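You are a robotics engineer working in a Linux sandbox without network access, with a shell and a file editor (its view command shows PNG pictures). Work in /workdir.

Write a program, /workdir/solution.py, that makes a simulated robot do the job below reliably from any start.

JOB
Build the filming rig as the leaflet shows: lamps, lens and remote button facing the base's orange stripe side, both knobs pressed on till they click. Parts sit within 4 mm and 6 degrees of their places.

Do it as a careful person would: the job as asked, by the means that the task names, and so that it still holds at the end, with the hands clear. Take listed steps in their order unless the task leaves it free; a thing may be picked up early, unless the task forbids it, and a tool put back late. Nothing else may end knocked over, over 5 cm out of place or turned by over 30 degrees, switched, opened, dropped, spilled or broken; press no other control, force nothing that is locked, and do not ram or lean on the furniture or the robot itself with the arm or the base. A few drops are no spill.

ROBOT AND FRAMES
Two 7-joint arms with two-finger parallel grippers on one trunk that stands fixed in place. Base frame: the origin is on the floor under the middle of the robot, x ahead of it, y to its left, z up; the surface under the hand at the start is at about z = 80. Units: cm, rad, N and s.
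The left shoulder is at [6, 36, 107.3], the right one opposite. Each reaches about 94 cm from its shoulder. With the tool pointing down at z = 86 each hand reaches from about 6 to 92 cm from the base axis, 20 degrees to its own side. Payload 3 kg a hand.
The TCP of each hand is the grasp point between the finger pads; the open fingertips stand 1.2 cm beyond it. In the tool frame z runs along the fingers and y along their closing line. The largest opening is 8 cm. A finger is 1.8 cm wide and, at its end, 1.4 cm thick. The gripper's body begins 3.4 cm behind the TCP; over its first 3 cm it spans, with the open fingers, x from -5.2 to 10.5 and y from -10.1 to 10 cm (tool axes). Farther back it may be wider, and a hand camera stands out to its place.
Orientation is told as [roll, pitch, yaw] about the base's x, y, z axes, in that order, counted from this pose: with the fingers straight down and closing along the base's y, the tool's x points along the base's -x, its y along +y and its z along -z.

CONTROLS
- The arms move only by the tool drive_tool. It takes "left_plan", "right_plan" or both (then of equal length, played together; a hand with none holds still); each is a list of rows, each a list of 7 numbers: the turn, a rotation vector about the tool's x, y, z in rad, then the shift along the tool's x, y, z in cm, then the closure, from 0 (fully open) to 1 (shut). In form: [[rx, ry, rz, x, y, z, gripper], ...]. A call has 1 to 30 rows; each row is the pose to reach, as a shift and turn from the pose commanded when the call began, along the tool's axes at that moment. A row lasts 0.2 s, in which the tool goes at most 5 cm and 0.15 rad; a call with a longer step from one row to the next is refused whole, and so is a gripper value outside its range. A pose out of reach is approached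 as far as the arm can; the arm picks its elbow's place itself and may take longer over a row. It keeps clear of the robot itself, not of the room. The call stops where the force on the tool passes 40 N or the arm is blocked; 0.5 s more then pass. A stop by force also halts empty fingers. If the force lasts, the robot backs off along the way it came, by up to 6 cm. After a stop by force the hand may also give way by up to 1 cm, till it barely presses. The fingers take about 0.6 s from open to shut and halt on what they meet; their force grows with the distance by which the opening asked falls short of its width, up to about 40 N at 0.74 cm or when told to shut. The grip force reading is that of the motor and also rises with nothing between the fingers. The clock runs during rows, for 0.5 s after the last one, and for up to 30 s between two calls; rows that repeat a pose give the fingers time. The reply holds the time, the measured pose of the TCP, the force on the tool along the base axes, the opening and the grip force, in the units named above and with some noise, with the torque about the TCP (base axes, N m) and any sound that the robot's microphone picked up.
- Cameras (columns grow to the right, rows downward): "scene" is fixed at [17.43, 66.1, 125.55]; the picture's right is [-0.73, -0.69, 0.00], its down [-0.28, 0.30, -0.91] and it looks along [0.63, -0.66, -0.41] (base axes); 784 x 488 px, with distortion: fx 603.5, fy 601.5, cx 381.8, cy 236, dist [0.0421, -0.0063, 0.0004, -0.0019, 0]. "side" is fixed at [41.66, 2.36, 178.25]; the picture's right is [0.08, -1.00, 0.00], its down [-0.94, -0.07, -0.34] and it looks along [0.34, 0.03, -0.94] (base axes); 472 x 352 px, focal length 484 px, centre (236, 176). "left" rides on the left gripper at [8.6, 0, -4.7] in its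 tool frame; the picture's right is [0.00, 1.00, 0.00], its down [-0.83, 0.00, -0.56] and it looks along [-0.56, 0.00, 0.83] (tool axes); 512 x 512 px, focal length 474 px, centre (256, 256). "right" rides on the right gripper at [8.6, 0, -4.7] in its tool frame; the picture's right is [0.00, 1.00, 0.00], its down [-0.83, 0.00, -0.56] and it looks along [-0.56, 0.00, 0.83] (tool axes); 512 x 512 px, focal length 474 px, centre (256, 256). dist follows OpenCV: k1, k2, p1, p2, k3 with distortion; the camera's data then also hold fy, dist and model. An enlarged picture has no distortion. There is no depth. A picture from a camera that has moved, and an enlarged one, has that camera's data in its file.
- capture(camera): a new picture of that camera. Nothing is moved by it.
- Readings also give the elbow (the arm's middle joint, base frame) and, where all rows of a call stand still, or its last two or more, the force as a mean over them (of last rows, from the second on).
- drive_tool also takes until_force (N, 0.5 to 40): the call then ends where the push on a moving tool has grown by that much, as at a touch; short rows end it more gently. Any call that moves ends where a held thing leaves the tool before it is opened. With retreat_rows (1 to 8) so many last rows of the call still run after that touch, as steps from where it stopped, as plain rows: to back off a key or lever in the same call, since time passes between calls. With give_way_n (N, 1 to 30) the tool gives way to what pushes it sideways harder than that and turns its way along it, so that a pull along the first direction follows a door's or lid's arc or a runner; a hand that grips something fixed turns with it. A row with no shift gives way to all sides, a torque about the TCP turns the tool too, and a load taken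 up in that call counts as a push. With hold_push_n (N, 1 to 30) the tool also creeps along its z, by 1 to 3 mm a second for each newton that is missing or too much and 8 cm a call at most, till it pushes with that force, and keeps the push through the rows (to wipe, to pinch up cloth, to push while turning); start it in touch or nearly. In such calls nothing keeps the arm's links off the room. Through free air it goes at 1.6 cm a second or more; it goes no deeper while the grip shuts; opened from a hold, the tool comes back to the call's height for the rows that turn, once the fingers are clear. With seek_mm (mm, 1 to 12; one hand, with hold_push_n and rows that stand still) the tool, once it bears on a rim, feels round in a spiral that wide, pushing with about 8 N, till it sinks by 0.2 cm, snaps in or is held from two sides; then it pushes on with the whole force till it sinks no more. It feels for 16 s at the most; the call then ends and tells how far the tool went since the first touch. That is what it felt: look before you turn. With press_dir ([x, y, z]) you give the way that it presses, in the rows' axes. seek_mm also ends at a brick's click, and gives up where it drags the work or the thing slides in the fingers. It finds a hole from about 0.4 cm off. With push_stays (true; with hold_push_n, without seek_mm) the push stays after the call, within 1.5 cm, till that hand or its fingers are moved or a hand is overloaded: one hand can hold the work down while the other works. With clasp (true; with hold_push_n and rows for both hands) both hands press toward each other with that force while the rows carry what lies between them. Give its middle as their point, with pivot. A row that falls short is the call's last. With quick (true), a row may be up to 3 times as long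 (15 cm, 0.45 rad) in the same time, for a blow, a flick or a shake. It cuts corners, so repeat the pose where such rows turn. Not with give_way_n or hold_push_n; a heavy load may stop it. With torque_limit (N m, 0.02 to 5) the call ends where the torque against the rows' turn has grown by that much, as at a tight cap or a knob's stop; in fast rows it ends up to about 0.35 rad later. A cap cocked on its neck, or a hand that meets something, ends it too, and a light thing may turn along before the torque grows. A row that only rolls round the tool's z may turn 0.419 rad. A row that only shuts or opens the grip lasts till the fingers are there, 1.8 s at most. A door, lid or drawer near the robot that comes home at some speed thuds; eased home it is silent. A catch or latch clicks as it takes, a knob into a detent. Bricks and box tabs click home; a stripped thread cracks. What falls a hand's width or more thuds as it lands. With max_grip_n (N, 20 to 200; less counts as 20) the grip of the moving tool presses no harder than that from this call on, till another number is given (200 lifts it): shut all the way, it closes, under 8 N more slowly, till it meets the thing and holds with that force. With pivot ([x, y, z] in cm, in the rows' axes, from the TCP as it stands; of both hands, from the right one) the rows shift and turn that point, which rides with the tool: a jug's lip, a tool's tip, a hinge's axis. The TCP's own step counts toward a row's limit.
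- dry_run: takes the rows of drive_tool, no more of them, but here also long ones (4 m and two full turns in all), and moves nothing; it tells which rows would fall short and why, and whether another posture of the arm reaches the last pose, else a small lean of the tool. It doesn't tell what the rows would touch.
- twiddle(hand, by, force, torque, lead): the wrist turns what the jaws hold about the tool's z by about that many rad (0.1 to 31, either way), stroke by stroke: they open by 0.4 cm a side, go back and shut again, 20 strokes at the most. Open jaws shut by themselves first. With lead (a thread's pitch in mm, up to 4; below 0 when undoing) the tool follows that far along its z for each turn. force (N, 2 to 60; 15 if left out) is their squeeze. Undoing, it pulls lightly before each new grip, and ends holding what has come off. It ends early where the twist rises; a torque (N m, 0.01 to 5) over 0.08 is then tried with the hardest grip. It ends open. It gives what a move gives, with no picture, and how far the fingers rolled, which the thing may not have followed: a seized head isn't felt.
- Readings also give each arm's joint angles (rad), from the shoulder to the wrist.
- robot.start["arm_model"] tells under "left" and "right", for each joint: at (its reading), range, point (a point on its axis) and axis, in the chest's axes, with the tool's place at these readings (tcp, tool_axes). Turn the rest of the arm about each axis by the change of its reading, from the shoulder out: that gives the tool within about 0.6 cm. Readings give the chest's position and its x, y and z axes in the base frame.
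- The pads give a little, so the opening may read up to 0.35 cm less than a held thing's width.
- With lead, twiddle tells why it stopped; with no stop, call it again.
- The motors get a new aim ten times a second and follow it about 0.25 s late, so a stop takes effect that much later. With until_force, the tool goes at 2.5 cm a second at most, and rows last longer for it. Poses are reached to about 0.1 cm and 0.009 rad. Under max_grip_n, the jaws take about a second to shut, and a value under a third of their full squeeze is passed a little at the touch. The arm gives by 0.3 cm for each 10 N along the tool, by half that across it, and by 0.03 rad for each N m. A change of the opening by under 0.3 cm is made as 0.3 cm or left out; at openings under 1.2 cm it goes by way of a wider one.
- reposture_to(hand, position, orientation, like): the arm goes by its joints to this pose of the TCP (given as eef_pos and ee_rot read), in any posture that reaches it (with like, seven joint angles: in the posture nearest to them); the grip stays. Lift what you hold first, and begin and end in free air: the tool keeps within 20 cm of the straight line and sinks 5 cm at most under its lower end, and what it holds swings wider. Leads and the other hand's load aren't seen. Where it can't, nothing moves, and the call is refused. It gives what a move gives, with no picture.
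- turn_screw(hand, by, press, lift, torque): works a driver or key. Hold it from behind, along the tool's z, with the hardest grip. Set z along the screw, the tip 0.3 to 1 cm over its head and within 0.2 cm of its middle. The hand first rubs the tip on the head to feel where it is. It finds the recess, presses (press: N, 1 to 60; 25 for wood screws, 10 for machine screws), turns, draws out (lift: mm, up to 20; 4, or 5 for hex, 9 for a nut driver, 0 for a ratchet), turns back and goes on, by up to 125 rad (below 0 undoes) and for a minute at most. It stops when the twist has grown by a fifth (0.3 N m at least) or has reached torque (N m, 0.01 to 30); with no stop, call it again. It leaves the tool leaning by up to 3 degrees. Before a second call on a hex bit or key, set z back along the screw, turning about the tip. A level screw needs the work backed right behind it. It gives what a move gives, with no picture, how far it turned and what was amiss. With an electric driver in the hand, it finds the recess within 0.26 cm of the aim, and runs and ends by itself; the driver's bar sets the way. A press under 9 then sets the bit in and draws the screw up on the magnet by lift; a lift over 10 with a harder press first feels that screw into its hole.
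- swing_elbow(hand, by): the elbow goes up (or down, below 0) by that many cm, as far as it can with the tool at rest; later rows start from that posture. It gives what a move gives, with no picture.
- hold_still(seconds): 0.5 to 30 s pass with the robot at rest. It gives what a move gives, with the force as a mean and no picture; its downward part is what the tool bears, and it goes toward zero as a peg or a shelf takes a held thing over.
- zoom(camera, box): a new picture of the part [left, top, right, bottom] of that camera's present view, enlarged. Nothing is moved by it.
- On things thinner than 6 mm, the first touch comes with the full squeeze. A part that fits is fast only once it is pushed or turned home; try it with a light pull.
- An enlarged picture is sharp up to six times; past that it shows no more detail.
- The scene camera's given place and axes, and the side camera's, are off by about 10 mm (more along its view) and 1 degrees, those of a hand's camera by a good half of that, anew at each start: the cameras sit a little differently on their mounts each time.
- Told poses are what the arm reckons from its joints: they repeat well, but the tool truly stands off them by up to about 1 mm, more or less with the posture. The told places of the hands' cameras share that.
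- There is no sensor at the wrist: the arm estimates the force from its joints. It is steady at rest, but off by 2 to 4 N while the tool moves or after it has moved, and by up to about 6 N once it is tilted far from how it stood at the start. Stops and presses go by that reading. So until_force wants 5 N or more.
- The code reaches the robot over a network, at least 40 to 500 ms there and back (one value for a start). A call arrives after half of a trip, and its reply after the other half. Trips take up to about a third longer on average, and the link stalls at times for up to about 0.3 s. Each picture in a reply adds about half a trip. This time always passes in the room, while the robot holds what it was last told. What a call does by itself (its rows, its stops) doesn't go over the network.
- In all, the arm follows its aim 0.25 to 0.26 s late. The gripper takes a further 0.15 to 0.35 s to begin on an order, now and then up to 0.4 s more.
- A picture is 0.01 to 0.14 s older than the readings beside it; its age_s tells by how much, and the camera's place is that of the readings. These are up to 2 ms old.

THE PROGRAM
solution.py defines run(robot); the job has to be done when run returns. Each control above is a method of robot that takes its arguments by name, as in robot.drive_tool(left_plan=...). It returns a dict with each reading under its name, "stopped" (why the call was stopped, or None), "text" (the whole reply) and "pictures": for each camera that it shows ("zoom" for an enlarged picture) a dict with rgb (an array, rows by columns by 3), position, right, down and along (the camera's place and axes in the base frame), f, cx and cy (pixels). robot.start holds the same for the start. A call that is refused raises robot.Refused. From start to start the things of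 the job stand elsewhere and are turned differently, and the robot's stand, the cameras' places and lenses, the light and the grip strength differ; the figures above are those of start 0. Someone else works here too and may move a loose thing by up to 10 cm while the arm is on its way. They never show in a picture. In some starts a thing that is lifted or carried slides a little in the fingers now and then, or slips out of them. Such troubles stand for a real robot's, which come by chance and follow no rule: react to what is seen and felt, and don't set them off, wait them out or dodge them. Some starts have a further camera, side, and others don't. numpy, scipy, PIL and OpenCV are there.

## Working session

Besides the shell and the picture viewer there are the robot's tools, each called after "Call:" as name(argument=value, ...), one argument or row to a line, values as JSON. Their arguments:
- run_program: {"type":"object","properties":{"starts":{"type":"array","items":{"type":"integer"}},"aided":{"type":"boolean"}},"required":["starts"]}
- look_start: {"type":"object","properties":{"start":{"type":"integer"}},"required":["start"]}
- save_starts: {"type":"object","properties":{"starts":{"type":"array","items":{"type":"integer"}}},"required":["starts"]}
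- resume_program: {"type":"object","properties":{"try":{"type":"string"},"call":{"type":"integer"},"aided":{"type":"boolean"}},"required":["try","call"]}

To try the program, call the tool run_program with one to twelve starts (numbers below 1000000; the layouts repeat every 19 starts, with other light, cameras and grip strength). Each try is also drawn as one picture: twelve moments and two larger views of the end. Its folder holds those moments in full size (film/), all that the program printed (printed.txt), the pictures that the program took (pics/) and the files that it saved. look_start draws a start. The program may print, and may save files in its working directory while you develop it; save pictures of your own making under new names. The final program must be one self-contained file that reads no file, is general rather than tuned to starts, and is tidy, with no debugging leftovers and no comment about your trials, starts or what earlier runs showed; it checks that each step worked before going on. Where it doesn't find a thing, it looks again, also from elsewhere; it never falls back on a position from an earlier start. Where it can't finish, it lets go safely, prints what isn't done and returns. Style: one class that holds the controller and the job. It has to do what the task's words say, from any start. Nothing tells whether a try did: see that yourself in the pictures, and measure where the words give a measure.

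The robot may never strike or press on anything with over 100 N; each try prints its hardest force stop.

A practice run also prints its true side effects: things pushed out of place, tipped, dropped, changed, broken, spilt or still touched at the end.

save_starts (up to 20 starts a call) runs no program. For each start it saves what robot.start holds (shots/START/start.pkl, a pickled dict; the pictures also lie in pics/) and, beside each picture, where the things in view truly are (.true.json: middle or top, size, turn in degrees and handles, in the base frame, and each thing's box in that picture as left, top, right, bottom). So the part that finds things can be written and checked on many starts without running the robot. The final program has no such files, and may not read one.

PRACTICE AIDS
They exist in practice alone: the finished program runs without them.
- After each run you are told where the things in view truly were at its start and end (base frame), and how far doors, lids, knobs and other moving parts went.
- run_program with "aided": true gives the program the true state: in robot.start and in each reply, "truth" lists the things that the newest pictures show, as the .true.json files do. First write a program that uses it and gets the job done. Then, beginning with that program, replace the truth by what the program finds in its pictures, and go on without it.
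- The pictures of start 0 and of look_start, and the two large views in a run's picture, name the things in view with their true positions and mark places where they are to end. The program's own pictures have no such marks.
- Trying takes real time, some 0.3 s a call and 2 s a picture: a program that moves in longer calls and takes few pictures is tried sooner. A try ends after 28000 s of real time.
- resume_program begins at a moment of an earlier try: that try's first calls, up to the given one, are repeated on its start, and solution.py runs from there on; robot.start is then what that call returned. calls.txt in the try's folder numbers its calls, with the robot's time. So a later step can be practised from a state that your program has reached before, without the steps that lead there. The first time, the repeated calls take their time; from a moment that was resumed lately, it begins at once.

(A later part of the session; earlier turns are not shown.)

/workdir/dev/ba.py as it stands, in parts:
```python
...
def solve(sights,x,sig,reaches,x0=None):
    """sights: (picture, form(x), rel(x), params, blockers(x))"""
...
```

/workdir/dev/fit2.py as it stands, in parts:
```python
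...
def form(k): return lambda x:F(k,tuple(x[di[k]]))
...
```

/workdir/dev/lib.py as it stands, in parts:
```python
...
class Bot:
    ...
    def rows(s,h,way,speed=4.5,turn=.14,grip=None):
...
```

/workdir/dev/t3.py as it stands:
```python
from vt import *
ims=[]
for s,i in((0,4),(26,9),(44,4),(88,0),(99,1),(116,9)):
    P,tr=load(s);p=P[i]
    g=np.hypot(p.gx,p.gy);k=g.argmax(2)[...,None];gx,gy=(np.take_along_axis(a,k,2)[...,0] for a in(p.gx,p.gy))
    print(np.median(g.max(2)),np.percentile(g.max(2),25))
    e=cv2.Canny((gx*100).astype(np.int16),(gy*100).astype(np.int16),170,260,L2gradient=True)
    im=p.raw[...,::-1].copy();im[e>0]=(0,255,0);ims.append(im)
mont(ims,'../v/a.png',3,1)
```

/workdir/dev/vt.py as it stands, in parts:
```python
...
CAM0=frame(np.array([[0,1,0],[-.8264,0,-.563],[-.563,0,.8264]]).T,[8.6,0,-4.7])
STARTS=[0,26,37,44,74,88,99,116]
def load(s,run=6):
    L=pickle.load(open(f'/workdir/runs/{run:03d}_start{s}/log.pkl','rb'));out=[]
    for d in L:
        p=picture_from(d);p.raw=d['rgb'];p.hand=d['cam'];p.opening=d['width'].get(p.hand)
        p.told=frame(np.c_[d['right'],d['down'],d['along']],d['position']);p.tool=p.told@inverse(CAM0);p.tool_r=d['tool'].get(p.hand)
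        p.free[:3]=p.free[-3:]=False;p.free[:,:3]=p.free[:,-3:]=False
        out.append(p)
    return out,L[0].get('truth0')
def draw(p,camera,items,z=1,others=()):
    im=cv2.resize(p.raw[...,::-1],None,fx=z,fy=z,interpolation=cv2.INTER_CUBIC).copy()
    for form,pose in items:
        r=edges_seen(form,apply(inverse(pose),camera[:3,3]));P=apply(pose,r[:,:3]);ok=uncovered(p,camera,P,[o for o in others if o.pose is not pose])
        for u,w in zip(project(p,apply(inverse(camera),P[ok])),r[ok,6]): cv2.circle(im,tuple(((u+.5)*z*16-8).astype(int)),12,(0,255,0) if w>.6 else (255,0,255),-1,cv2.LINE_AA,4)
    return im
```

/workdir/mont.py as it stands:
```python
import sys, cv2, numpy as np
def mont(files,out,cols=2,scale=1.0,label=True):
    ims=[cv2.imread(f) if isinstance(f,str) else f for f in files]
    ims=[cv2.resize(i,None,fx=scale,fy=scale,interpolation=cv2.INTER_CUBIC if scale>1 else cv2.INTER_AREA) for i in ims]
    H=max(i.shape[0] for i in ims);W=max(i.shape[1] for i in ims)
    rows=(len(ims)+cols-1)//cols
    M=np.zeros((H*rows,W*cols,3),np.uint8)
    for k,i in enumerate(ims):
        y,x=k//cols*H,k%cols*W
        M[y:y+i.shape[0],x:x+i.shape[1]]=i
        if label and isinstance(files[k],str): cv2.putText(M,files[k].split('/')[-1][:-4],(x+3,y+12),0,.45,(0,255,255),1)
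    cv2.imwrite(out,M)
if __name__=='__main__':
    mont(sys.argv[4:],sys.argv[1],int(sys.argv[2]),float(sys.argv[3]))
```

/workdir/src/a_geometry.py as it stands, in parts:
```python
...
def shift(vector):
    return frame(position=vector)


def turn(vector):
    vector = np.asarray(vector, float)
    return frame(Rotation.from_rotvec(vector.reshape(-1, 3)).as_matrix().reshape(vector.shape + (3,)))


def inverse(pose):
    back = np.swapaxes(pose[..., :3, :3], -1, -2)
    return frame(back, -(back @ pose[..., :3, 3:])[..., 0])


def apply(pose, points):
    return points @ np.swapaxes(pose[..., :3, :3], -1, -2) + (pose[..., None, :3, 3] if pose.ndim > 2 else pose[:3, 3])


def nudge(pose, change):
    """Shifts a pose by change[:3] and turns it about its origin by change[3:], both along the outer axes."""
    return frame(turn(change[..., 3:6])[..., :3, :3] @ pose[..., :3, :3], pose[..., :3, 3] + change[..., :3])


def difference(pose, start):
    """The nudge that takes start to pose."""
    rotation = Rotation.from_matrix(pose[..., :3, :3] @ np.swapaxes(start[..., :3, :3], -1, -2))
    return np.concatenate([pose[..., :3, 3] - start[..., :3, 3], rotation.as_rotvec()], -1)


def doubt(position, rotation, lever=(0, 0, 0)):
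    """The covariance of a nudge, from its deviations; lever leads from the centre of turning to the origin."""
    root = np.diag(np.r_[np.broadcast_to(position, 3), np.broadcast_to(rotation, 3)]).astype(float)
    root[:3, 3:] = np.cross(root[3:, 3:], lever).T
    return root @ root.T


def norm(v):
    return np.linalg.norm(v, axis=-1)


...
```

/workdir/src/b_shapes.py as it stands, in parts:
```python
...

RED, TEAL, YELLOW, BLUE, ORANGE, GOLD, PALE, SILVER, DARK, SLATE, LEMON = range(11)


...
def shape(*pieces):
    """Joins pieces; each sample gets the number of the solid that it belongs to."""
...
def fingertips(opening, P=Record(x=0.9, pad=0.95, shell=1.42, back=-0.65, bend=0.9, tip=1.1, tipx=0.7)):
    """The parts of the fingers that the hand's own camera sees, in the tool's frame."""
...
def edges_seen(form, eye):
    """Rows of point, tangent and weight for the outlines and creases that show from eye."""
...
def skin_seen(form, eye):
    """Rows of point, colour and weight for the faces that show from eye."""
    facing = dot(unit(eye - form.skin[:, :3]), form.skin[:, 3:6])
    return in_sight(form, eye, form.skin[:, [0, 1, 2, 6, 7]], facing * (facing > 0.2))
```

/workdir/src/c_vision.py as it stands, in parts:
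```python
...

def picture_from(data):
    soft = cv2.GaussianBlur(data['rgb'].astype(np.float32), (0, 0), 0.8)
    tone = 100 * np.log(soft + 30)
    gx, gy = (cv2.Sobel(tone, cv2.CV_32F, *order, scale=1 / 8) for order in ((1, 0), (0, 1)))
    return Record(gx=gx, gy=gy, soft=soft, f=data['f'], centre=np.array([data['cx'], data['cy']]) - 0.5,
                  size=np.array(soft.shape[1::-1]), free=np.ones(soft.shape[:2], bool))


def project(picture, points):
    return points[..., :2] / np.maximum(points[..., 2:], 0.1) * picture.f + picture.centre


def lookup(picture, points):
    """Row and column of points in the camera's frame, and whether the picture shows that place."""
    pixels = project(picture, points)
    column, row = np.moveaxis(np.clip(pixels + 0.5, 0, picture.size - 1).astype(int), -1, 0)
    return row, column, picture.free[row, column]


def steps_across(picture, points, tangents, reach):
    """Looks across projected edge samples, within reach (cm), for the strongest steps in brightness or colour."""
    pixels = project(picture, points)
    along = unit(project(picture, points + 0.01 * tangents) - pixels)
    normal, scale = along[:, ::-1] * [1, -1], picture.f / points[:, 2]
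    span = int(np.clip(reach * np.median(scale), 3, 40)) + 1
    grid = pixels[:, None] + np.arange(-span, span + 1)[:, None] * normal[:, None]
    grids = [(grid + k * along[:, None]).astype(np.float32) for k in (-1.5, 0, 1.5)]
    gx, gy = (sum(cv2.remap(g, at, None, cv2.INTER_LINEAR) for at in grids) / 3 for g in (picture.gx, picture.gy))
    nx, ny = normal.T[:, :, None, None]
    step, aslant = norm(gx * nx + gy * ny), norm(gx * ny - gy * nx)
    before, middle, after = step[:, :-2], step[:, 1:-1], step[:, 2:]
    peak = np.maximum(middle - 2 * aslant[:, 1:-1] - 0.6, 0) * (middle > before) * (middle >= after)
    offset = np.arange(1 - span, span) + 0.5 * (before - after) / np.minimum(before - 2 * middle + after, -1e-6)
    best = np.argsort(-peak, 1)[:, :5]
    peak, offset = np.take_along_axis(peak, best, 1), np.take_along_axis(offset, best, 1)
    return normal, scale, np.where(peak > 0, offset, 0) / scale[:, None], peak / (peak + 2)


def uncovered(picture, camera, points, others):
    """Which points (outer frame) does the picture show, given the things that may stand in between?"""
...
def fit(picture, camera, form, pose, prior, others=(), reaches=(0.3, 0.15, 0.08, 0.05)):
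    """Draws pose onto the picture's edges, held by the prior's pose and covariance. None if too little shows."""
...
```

View /workdir/v/a.png

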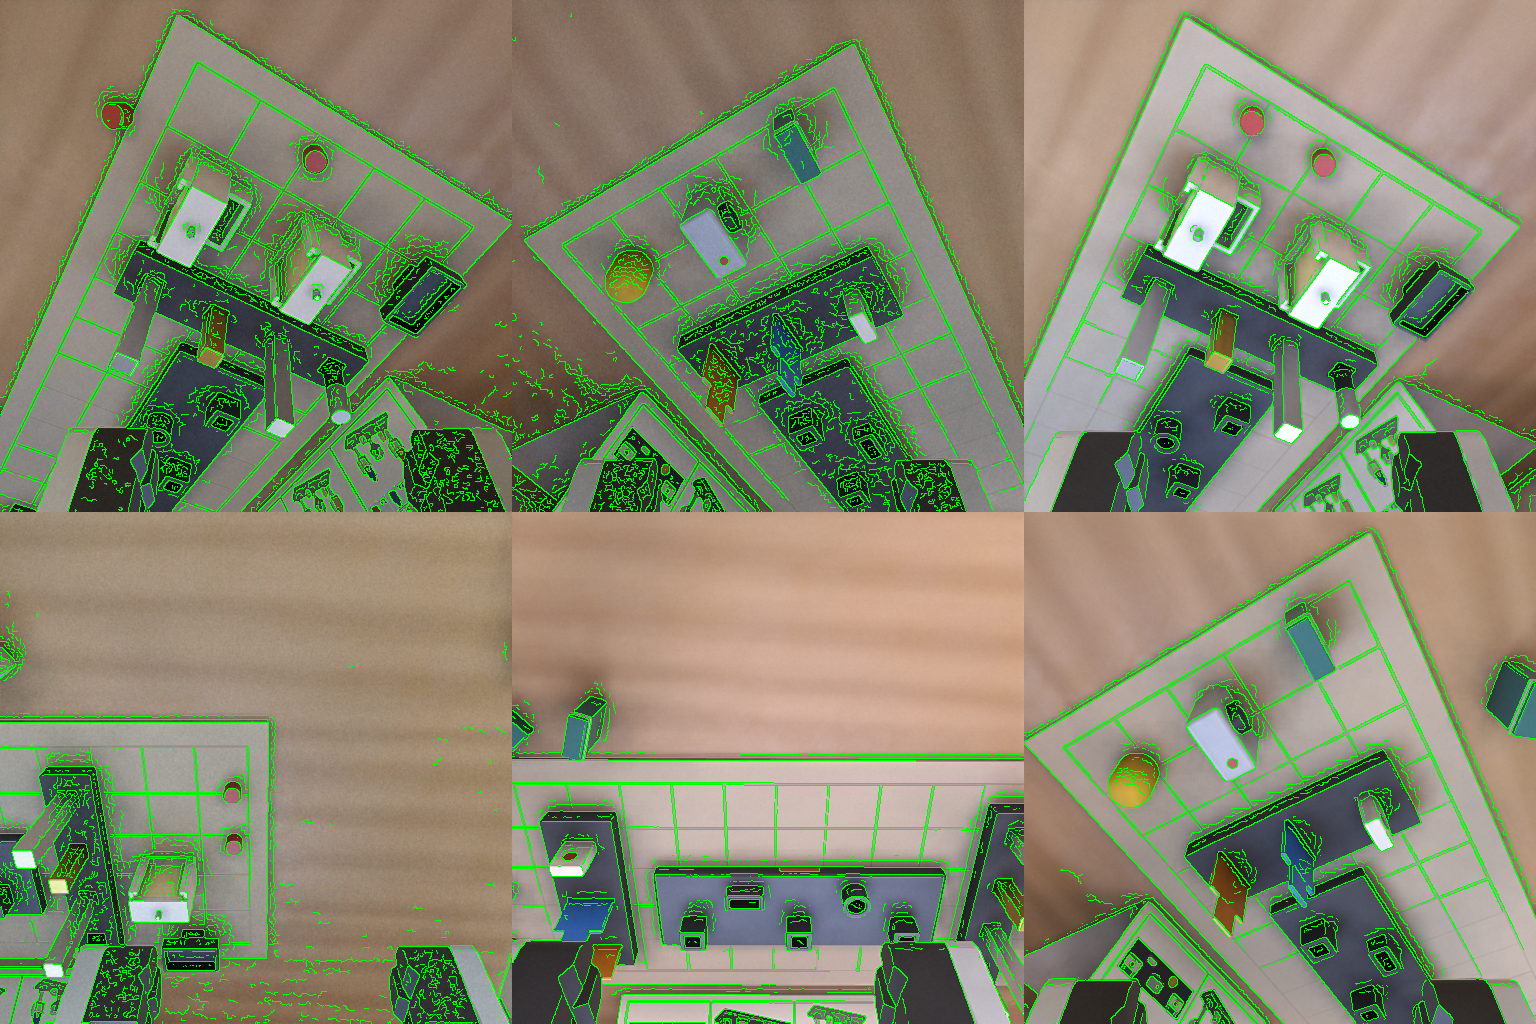

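```bash
cd /workdir; python3 - <<'E'
s=open('src/c_vision.py').read()
s=s.replace("""    tone = 100 * np.log(soft + 30)
""","""    tone = 22 * np.sqrt(soft + 20)
    tone -= cv2.GaussianBlur(tone, (0, 0), 3.5)
""")
open('src/c_vision.py','w').write(s)
E
cd dev; sed -i 's/170,260/int(np.median(g.max(2))*200+70),int(np.median(g.max(2))*300+100)/' t3.py; python3 t3.py
```

```text
1.1344993 0.7299291
1.2388251 0.84282404
0.77759135 0.47721797
1.1638507 0.81890965
0.6060613 0.39429653
0.6201019 0.38304466
```

View /workdir/v/a.png

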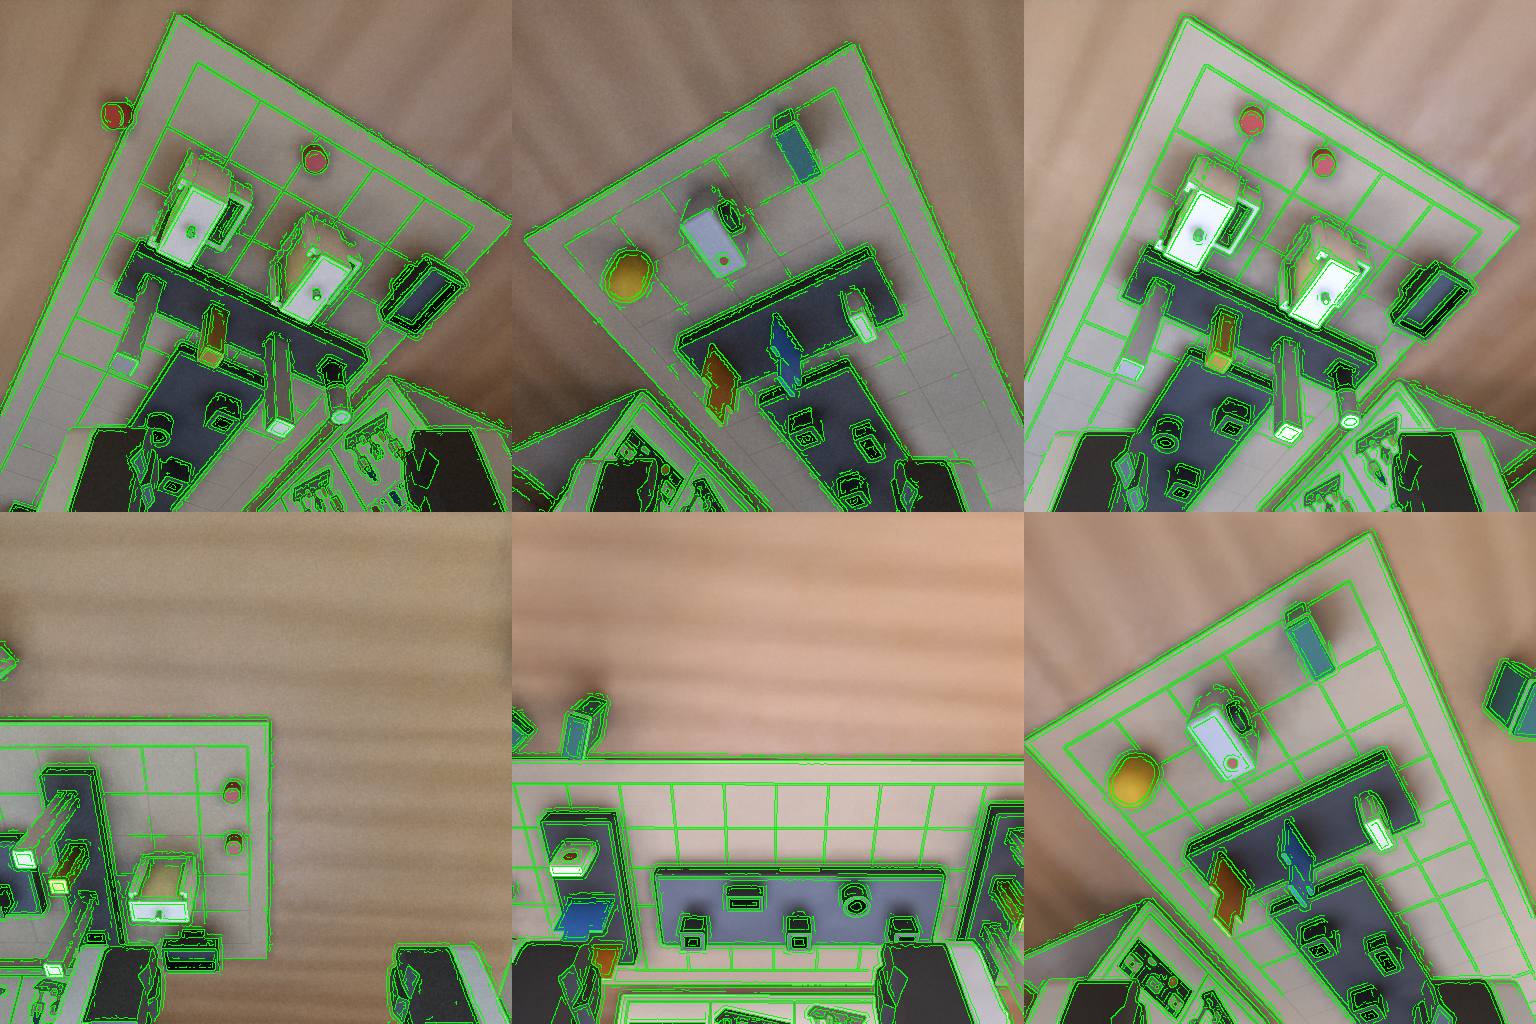

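```bash
cd /workdir; python3 - <<'E'
s=open('src/c_vision.py').read()
a=s.index('def picture_from');b=s.index('def project')
s=s[:a]+'''def picture_from(data):
    """Prepares a picture: its gradient without the soft shading, and the distance to edges of each direction."""
    soft = cv2.GaussianBlur(data['rgb'].astype(np.float32), (0, 0), 0.8)
    slope = np.array([cv2.Sobel(np.sqrt(soft + 20), cv2.CV_32F, *order, scale=2.75) for order in ((1, 0), (0, 1))])
    shading = np.array([cv2.GaussianBlur(g, (0, 0), 4) for g in slope])
    gx, gy = slope * np.clip(1 - (slope * shading).sum(0) / ((slope ** 2).sum(0) + 1e-6), 0, 1)
    size = np.hypot(gx, gy)
    grain = float(np.median(size.max(2)))
    dx, dy = (np.take_along_axis(g, size.argmax(2)[..., None], 2)[..., 0] for g in (gx, gy))
    ridges = cv2.Canny(*(np.int16(100 * g) for g in (dx, dy)), 200 * grain + 70, 300 * grain + 100, L2gradient=True)
    heading = np.arctan2(dx, -dy) * 8 / np.pi
    distance = [cv2.distanceTransform(np.uint8((ridges == 0) | (np.abs((heading - k + 4) % 8 - 4) > 1.1)),
                                      cv2.DIST_L2, 3) for k in range(8)]
    return Record(gx=gx, gy=gy, grain=grain, distance=np.array(distance), soft=soft, f=data['f'],
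                  centre=np.array([data['cx'], data['cy']]) - 0.5, size=np.array(soft.shape[1::-1]),
                  free=np.pad(np.ones(np.subtract(soft.shape[:2], 8), bool), 4))


'''+s[b:]
s=s.replace("- 0.6, 0) * (middle > before)","- picture.grain, 0) * (middle > before)")
open('src/c_vision.py','w').write(s)
E
cd dev; cat > t3.py <<'E'
from vt import *
ims=[]
for s,i in((0,4),(26,9),(88,0),(99,1)):
    P,tr=load(s);p=P[i];print(p.grain)
    im=p.raw[...,::-1].copy();im[p.distance.min(0)==0]=(0,255,0);ims.append(im)
mont(ims,'../v/a.png',2,1)
E
python3 t3.py
```

```text
0.8530596494674683
1.0017969608306885
0.9893198609352112
0.4274938106536865
```

View /workdir/v/a.png

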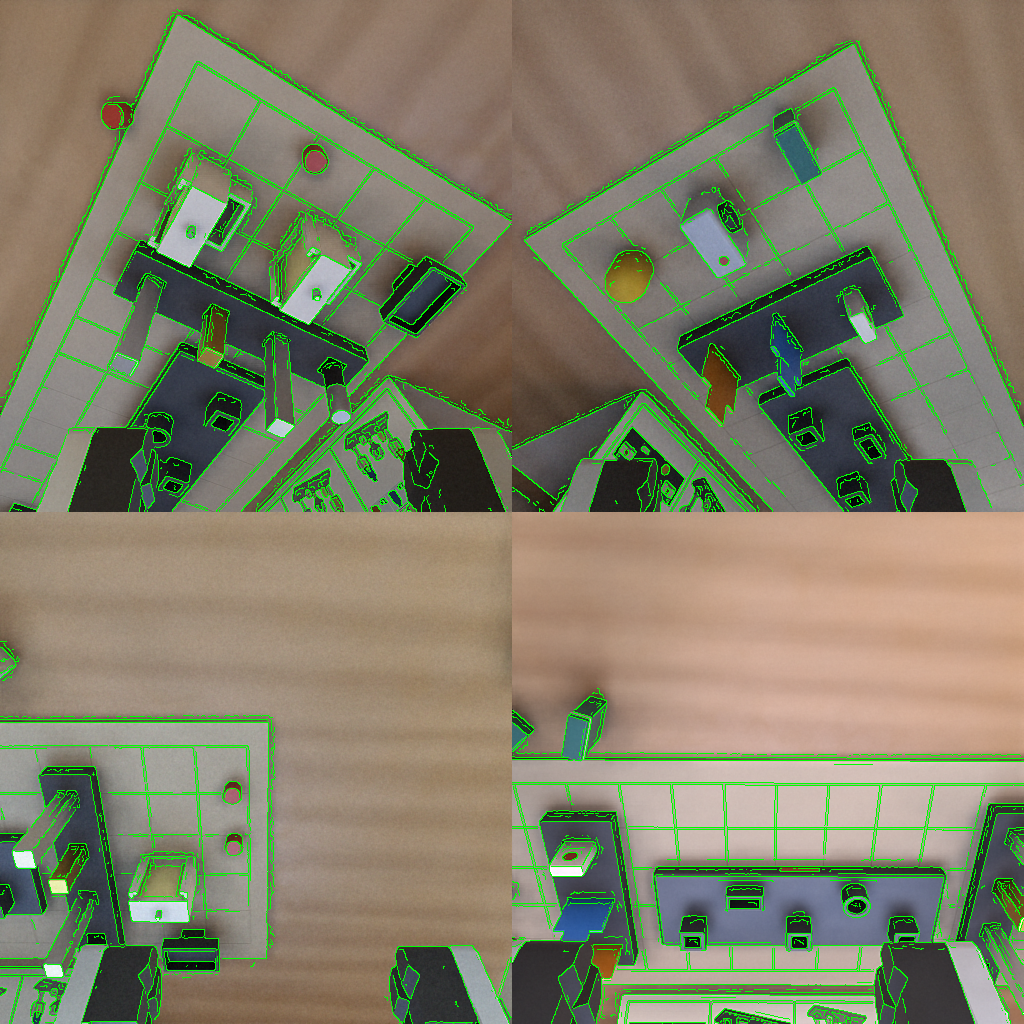

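```bash
cd /workdir; cat >> src/c_vision.py <<'E'
def sphere(count):
    height, angle = 1 - (2 * np.arange(count) + 1) / count, 2.39996 * np.arange(count)
    return np.c_[np.sqrt(1 - height ** 2)[:, None] * np.c_[np.cos(angle), np.sin(angle)], height]


OUTLOOKS = sphere(200)
RANDOM = np.random.default_rng(0)


def aspects(form):
    """For each outlook: 40 edge points, the same a little along their edges, and 20 skin points; and their colours."""
    def thinned(rows, count):
        total = np.cumsum(rows[:, -1]) / rows[:, -1].sum()
        return rows[np.searchsorted(total, (np.arange(count) + 0.5) / count)]

    if form.aspects is None:
        eyes = form.middle + 30 * OUTLOOKS
        edges = np.array([thinned(edges_seen(form, eye), 40) for eye in eyes])
        skin = np.array([thinned(skin_seen(form, eye), 20) for eye in eyes])
        points = np.concatenate([edges[..., :3], edges[..., :3] + 0.05 * edges[..., 3:6], skin[..., :3]], 1)
        form.aspects = points.astype(np.float32), skin[..., 3].astype(int)
    return form.aspects


def likeness(picture, camera, form, poses, slack):
    """A quick score, from 0 to 1, of how well each pose matches the picture to within slack (cm)."""
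    points, colours = aspects(form)
    relative = (inverse(camera) @ poses).astype(np.float32)
    outlook = ((inverse(relative)[:, :3, 3] - form.middle) @ OUTLOOKS.T).argmax(1)
    points = apply(relative, points[outlook])
    near, far = project(picture, points[:, :40]), project(picture, points[:, 40:80])
    heading = np.rint(np.arctan2(*(far - near).T[::-1]).T * 8 / np.pi).astype(int) % 8
    row, column, shown = lookup(picture, points[:, :40])
    miss = picture.distance[heading, row, column] / (1 + slack * picture.f / np.maximum(points[:, :40, 2], 1))
    edge = np.where(shown, 1 / (1 + miss ** 2), 0.35).mean(1)
    row, column, shown = lookup(picture, points[:, 80:])
    return edge * (0.2 + 0.8 * np.where(shown, picture.colours[colours[outlook], row, column], 0.5).mean(1))


def home_in(picture, camera, form, poses, step, count=20):
    """Climbs from the likeliest distinct poses, by random nudges of covariance step. Returns them, best first."""
    scores = np.concatenate([likeness(picture, camera, form, part, 0.3)
                             for part in np.array_split(poses, len(poses) // 2000 + 1)])
    poses = poses[np.argsort(-scores)[:40 * count]]
    corners = apply(poses, form.middle + np.diag(form.half))
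    left, seeds = np.arange(len(poses)), []
    while len(left) and len(seeds) < count:
        seeds.append(left[0])
        left = left[norm(corners[left] - corners[left[0]]).max(1) > 0.4]
    poses = poses[seeds]
    for size, slack in ((1, 0.2), (0.6, 0.12), (0.35, 0.07), (0.2, 0.04)):
        changes = size * RANDOM.standard_normal((len(poses), 80, 6)) @ np.linalg.cholesky(step).T
        changes[:, 0] = 0
        trials = nudge(poses[:, None], changes)
        scores = likeness(picture, camera, form, trials.reshape(-1, 4, 4), slack).reshape(len(poses), -1)
        poses = trials[np.arange(len(poses)), scores.argmax(1)]
    return poses[np.argsort(-scores.max(1))]


E
cat > dev/t1.py <<'E'
from vt import *
HE={};stats={}
NAMES={'rig base':'base','lamp head':'lamp','battery pack':'battery','camera cradle':'cradle','pocket camera':'camera','stick microphone':'microphone','microphone windshield':'windshield','shutter remote':'remote','lamp knob':'knob'}
def tpose(t):
    k=NAMES.get(t['name'],t['name']);R=turn(Z*np.radians(t['yaw']+90))
    return k,shift(t['centre'])@R@shift(-SHAPES[k].middle)
if __name__=='__main__':
  for s in STARTS:
    P,tr=load(s);B=shift(np.array(tr[0]['centre'])-[0,0,2])
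    obs=[]
    for p in P: p.colours=np.ones((11,512,512),np.float32)
    for i in (1,2,3,6,7,8):
        p=P[i];t0=time.time()
        cand=home_in(p,p.told,SHAPES['base'],nudge(B,RANDOM.standard_normal((2000,6))*[.7,.7,1,.01,.01,.01]),doubt([.2,.2,.5],.01),8)
        best=max((fit(p,p.told,SHAPES['base'],g,Record(pose=B,cov=doubt(2,.02))) for g in cand[:3]),key=lambda r:r.edge)
        obs.append((p,best))
    print(s,np.array([o[1].edge for o in obs]),round(time.time()-t0,2))
    for h in('left','right'):
        def res(x):
            C=nudge(CAM0,x);out=[x/[1,1,1,.01,.01,.01]]
            for p,r in obs:
                if p.hand==h: out.append(np.linalg.solve(np.linalg.cholesky(r.cov+doubt(.04,.001)),difference(p.tool@C@inverse(p.told)@r.pose,B)))
            return np.concatenate(out)
        o=least_squares(res,np.zeros(6));print('  ',h,o.x,round(2*o.cost,1));HE[s,h]=nudge(CAM0,o.x)
    things=[Record(kind=tpose(t)[0],pose=tpose(t)[1],form=SHAPES[tpose(t)[0]]) for t in tr if t['tilt']<10 and t['yaw']==-90]
    for k,o in(('narrow rack',(-1,20.5,0)),('wide rack',(-2,-21.5,0))): things.append(Record(kind=k,form=SHAPES[k],pose=B@shift(o)))
    for p in P:
        cam=p.tool@HE[s,p.hand];p.free[385:]=False
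        for t in things:
            r=skin_seen(t.form,apply(inverse(t.pose),cam[:3,3]));W=apply(t.pose,r[:,:3]);ok=uncovered(p,cam,W,[o for o in things if o is not t])
            row,col,_=lookup(p,apply(inverse(cam),W[ok]))
            for c,v in zip(r[ok,3],p.soft[row,col]): stats.setdefault((t.kind,int(c)),[]).append(np.r_[v,np.median(p.soft[::16,::16],(0,1)),s])
  pickle.dump(HE,open('he6.pkl','wb'));pickle.dump(stats,open('stats.pkl','wb'))
E
sed -i 's/^CAM0=.*/CAM0=frame(np.array([[0,1,0],[-.8258,0,-.564],[-.564,0,.8258]]).T,[8.55,0,-4.75])/' dev/vt.py
cd dev; time OMP_NUM_THREADS=1 python3 t1.py; cat > t4.py <<'E'
import pickle,numpy as np,cv2
np.set_printoptions(precision=2,suppress=True,linewidth=170)
S=pickle.load(open('stats.pkl','rb'))
for k,v in sorted(S.items(),key=lambda a:a[0][1]):
    v=np.array(v);l=np.log(v[:,:3]+8);f=np.c_[l[:,0]-l[:,1],l[:,2]-l[:,1],v[:,:3].max(1)]
    print(k,len(v),*np.percentile(f,[5,50,95],axis=0).T)
E
python3 t4.py
```

```text
0 [0.798 0.894 0.853 0.584 0.897 0.844] 0.13
   left [-0.123 -0.448  0.384  0.004 -0.01   0.002] 20.7
   right [-0.126 -0.094 -0.538 -0.01  -0.001 -0.   ] 6.7
26 [0.805 0.86  0.806 0.819 0.869 0.817] 0.14
   left [-0.028  0.386 -0.714 -0.012  0.009  0.005] 19.4
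   right [ 0.875 -0.334  0.15  -0.009  0.01  -0.01 ] 26.3
37 [0.839 0.888 0.848 0.824 0.887 0.828] 0.13
   left [ 0.574 -0.133 -0.911  0.003 -0.007  0.003] 11.6
   right [-0.707  0.352  1.24  -0.004 -0.     0.003] 16.9
44 [0.746 0.835 0.787 0.787 0.884 0.808] 0.18
   left [-0.208  0.219  0.225 -0.004 -0.001 -0.01 ] 50.0
   right [-0.044  0.097 -0.193 -0.005 -0.004 -0.008] 11.6
74 [0.651 0.888 0.844 0.731 0.886 0.82 ] 0.21
   left [ 0.262  0.075 -0.096  0.002 -0.003 -0.002] 27.8
   right [-0.649  0.24   0.577 -0.012 -0.012  0.015] 17.6
88 [0.84  0.858 0.806 0.83  0.903 0.84 ] 0.15
   left [ 0.555 -0.375 -0.136  0.002  0.009  0.001] 19.1
   right [-0.341  0.138  0.448 -0.009 -0.012 -0.01 ] 20.1
99 [0.788 0.891 0.856 0.754 0.928 0.86 ] 0.15
   left [-1.003  0.505  0.926 -0.004  0.001 -0.007] 17.3
   right [-1.18   0.283  0.562  0.009  0.007 -0.003] 10.7
116 [0.67  0.88  0.853 0.655 0.881 0.806] 0.15
   left [ 1.286 -0.302 -1.187  0.01   0.002 -0.002] 32.9
   right [-0.397 -0.05   1.169  0.     0.013 -0.003] 14.5
('remote', 0) 120 [0.71 0.86 0.94] [-0.19 -0.14 -0.07] [ 73.92  94.05 112.26]
('camera', 0) 72 [0.31 0.52 0.63] [0.1  0.13 0.18] [139.75 164.54 189.03]
('knob', 0) 225 [0.39 0.69 0.8 ] [-0.17  0.02  0.17] [ 82.65 167.11 201.72]
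('battery', 1) 1010 [-0.55 -0.38 -0.06] [-0.1  -0.06  0.12] [ 49.17  67.24 144.11]
('windshield', 2) 640 [0.13 0.19 0.28] [-1.05 -0.87 -0.46] [ 88.82 160.51 201.49]
('blue filter', 3) 1516 [-0.68 -0.54 -0.23] [0.37 0.5  0.56] [ 76.22 109.63 142.84]
('base', 4) 233 [0.44 0.58 0.64] [-0.44 -0.36 -0.2 ] [ 71.26  98.76 123.48]
('orange filter', 4) 578 [0.36 0.49 0.59] [-0.97 -0.8  -0.25] [ 62.88  94.51 127.08]
('short post', 5) 1147 [0.02 0.22 0.34] [-0.77 -0.52 -0.14] [ 35.33  76.59 226.67]
('lamp', 6) 6131 [-0.03  0.07  0.16] [-0.36 -0.08  0.07] [ 86.5  145.61 242.8 ]
('battery', 6) 83 [-0.12 -0.03  0.07] [-0.07 -0.05  0.01] [ 85.81 122.14 137.19]
('remote', 6) 665 [-0.03  0.03  0.16] [-0.07  0.    0.07] [ 82.12 122.47 254.03]
('camera', 6) 1184 [-0.08  0.    0.11] [-0.05  0.02  0.16] [ 75.38 115.33 229.41]
('long post', 7) 1460 [-0.06  0.03  0.14] [-0.09  0.01  0.14] [ 46.81  99.19 221.7 ]
('lamp', 7) 38 [-0.04  0.01  0.08] [0.02 0.06 0.12] [113.84 142.3  204.83]
('microphone', 7) 4 [0.08 0.11 0.12] [-0.06 -0.04 -0.03] [91.78 94.09 98.55]
('base', 8) 1070 [-0.15 -0.04  0.08] [-0.    0.14  0.27] [ 5.48 14.42 52.54]
('cradle', 8) 1056 [-0.14  0.02  0.18] [-0.12  0.05  0.24] [ 14.56  52.71 104.14]
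('microphone', 8) 167 [-0.05  0.04  0.12] [-0.02  0.05  0.15] [14.93 27.44 53.09]
('camera', 8) 469 [-0.07  0.03  0.14] [-0.06  0.09  0.22] [33.26 45.27 83.28]
('narrow rack', 9) 3094 [-0.1  -0.02  0.09] [-0.03  0.12  0.2 ] [32.9  58.64 90.1 ]
('wide rack', 9) 3230 [-0.09 -0.02  0.09] [-0.01  0.12  0.21] [31.14 56.12 91.48]
('base', 9) 14722 [-0.12 -0.04  0.07] [0.02 0.15 0.24] [ 11.44  38.71 125.1 ]
real	0m30.192s
user	0m29.286s
sys	0m1.028s
```

```bash
cd /workdir; python3 - <<'E'
s=open('src/b_shapes.py').read()
s=s.replace("""RED, TEAL, YELLOW, BLUE, ORANGE, GOLD, PALE, SILVER, DARK, SLATE, LEMON = range(11)
""","""RED, TEAL, YELLOW, BLUE, ORANGE, GOLD, PALE, SILVER, DARK, SLATE = range(10)
COLOUR_RANGES = np.array([  # from and to, of log(red / green), log(blue / green) and log(brightness / 100)
    [0.4, 1.3, -0.3, 0.3, -1, 1], [-1, -0.2, -0.25, 0.2, -1.2, 1], [0.03, 0.33, -1.6, -0.55, -0.6, 1],
    [-1, -0.25, 0.3, 0.9, -1, 1], [0.37, 0.9, -1.3, -0.35, -1, 1], [0, 0.33, -1, -0.35, -1.2, 1],
    [-0.12, 0.15, -0.3, 0.2, -0.25, 1], [-0.12, 0.15, -0.15, 0.2, -0.7, 1], [-0.17, 0.2, -0.15, 0.3, -3, -0.35],
    [-0.17, 0.09, 0, 0.3, -3, 0.3]])
""")
open('src/b_shapes.py','w').write(s)
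s=open('src/c_vision.py').read()
s=s.replace("""    return Record(gx=gx, gy=gy, grain=grain, distance=np.array(distance), soft=soft, f=data['f'],
""","""    red, green, blue = np.log(soft + 8).transpose(2, 0, 1)
    hue = np.array([red - green, blue - green, np.log(soft.max(2) / 100 + 0.08)])
    colours = [1 / (1 + (((hue - np.clip(hue, r[::2], r[1::2])) / np.float32([[[0.05]], [[0.07]], [[0.2]]])) ** 2).sum(0))
               for r in np.float32(COLOUR_RANGES)[..., None, None]]
    return Record(gx=gx, gy=gy, grain=grain, distance=np.array(distance), colours=np.array(colours), soft=soft, f=data['f'],
""")
open('src/c_vision.py','w').write(s)
E
cd dev; cat > t5.py <<'E'
from vt import *
HE=pickle.load(open('he6.pkl','rb'))
D=[]
for s in STARTS:
    P,tr=load(s)
    for i in(0,1,5,6): D.append((P[i],HE[s,P[i].hand]))
Pm=Record(x=0.9, pad=0.95, shell=1.42, back=-0.65, bend=0.9, tip=1.1, tipx=0.7)
ims=[]
for it in range(4):
    res={}
    for p,C in D:
        F=fingertips(p.opening,Pm);r=F.edges;V=inverse(C);pts=apply(V,r[:,:3]);ok=lookup(p,pts)[2]
        n,sc,off,st=steps_across(p,pts,r[:,3:6]@V[:3,:3].T,.25 if it<2 else .15)
        o=off[np.arange(len(off)),(st/(1+(off/.2)**2)).argmax(1)]
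        for k in('pad','shell','back','tip'):
            Q=Record(**{**vars(Pm),k:getattr(Pm,k)+1e-3});r2=fingertips(p.opening,Q).edges
            J=dot(project(p,apply(V,r2[:,:3]))-project(p,pts),n)/1e-3/sc
            m=ok&(np.abs(J)>.3)
            if m.sum()>3: res.setdefault(k,[]).append(np.median(o[m]/J[m]))
    for k,v in res.items(): setattr(Pm,k,round(getattr(Pm,k)+np.median(v),3));print(k,np.round(np.median(v),3),np.round(np.std(v),3),end='; ')
    print(Pm)
for p,C in D[::4]:
    F=fingertips(p.opening,Pm);r=fit(p,C,F,np.eye(4),Record(pose=np.eye(4),cov=doubt(.2,.003)),reaches=(.2,.1,.05))
    print(difference(r.pose,np.eye(4)),r.edge,r.share,np.sqrt(np.diag(r.cov)))
    ims.append(draw(p,C,[(F,r.pose)],2)[740:])
mont(ims[:5],'../v/a.png',1,1)
E
python3 t5.py
```

```text
pad -0.032 0.036; shell 0.017 0.036; tip -0.025 0.077; back 0.031 0.058; namespace(x=0.9, pad=np.float64(0.918), shell=np.float64(1.437), back=np.float64(-0.619), bend=0.9, tip=np.float64(1.075), tipx=0.7)
pad -0.002 0.039; shell -0.002 0.035; tip 0.001 0.077; back 0.002 0.055; namespace(x=0.9, pad=np.float64(0.916), shell=np.float64(1.435), back=np.float64(-0.617), bend=0.9, tip=np.float64(1.076), tipx=0.7)
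pad 0.006 0.03; shell -0.006 0.038; tip 0.0 0.058; back 0.0 0.055; namespace(x=0.9, pad=np.float64(0.922), shell=np.float64(1.429), back=np.float64(-0.617), bend=0.9, tip=np.float64(1.076), tipx=0.7)
pad -0.001 0.03; shell -0.001 0.037; tip 0.0 0.058; back 0.0 0.055; namespace(x=0.9, pad=np.float64(0.921), shell=np.float64(1.428), back=np.float64(-0.617), bend=0.9, tip=np.float64(1.076), tipx=0.7)
[-0.008 -0.003  0.001 -0.001 -0.     0.001] 0.9736158534136451 0.6666666666666666 [0.042 0.007 0.027 0.002 0.003 0.003]
[-0.019 -0.039 -0.022 -0.    -0.    -0.   ] 0.9879162292231092 1.0 [0.042 0.007 0.033 0.003 0.003 0.003]
[-0.034  0.047 -0.012  0.    -0.    -0.   ] 0.9676020160933675 1.0 [0.045 0.006 0.032 0.003 0.003 0.003]
[-0.142  0.116 -0.094  0.    -0.    -0.   ] 0.9274291830135706 0.717948717948718 [0.042 0.007 0.026 0.002 0.003 0.003]
[-0.074  0.077 -0.004 -0.    -0.     0.   ] 0.9913831087187637 1.0 [0.044 0.007 0.029 0.002 0.003 0.003]
[ 0.012  0.032  0.045 -0.    -0.    -0.   ] 0.9987385314289653 0.7948717948717948 [0.045 0.007 0.03  0.003 0.003 0.003]
[-0.005  0.046  0.003 -0.     0.     0.   ] 0.9998328328673024 0.44871794871794873 [0.046 0.015 0.031 0.003 0.003 0.003]
[ 0.175  0.042 -0.22  -0.    -0.    -0.   ] 0.9854825951456493 1.0 [0.047 0.007 0.033 0.003 0.003 0.003]
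```

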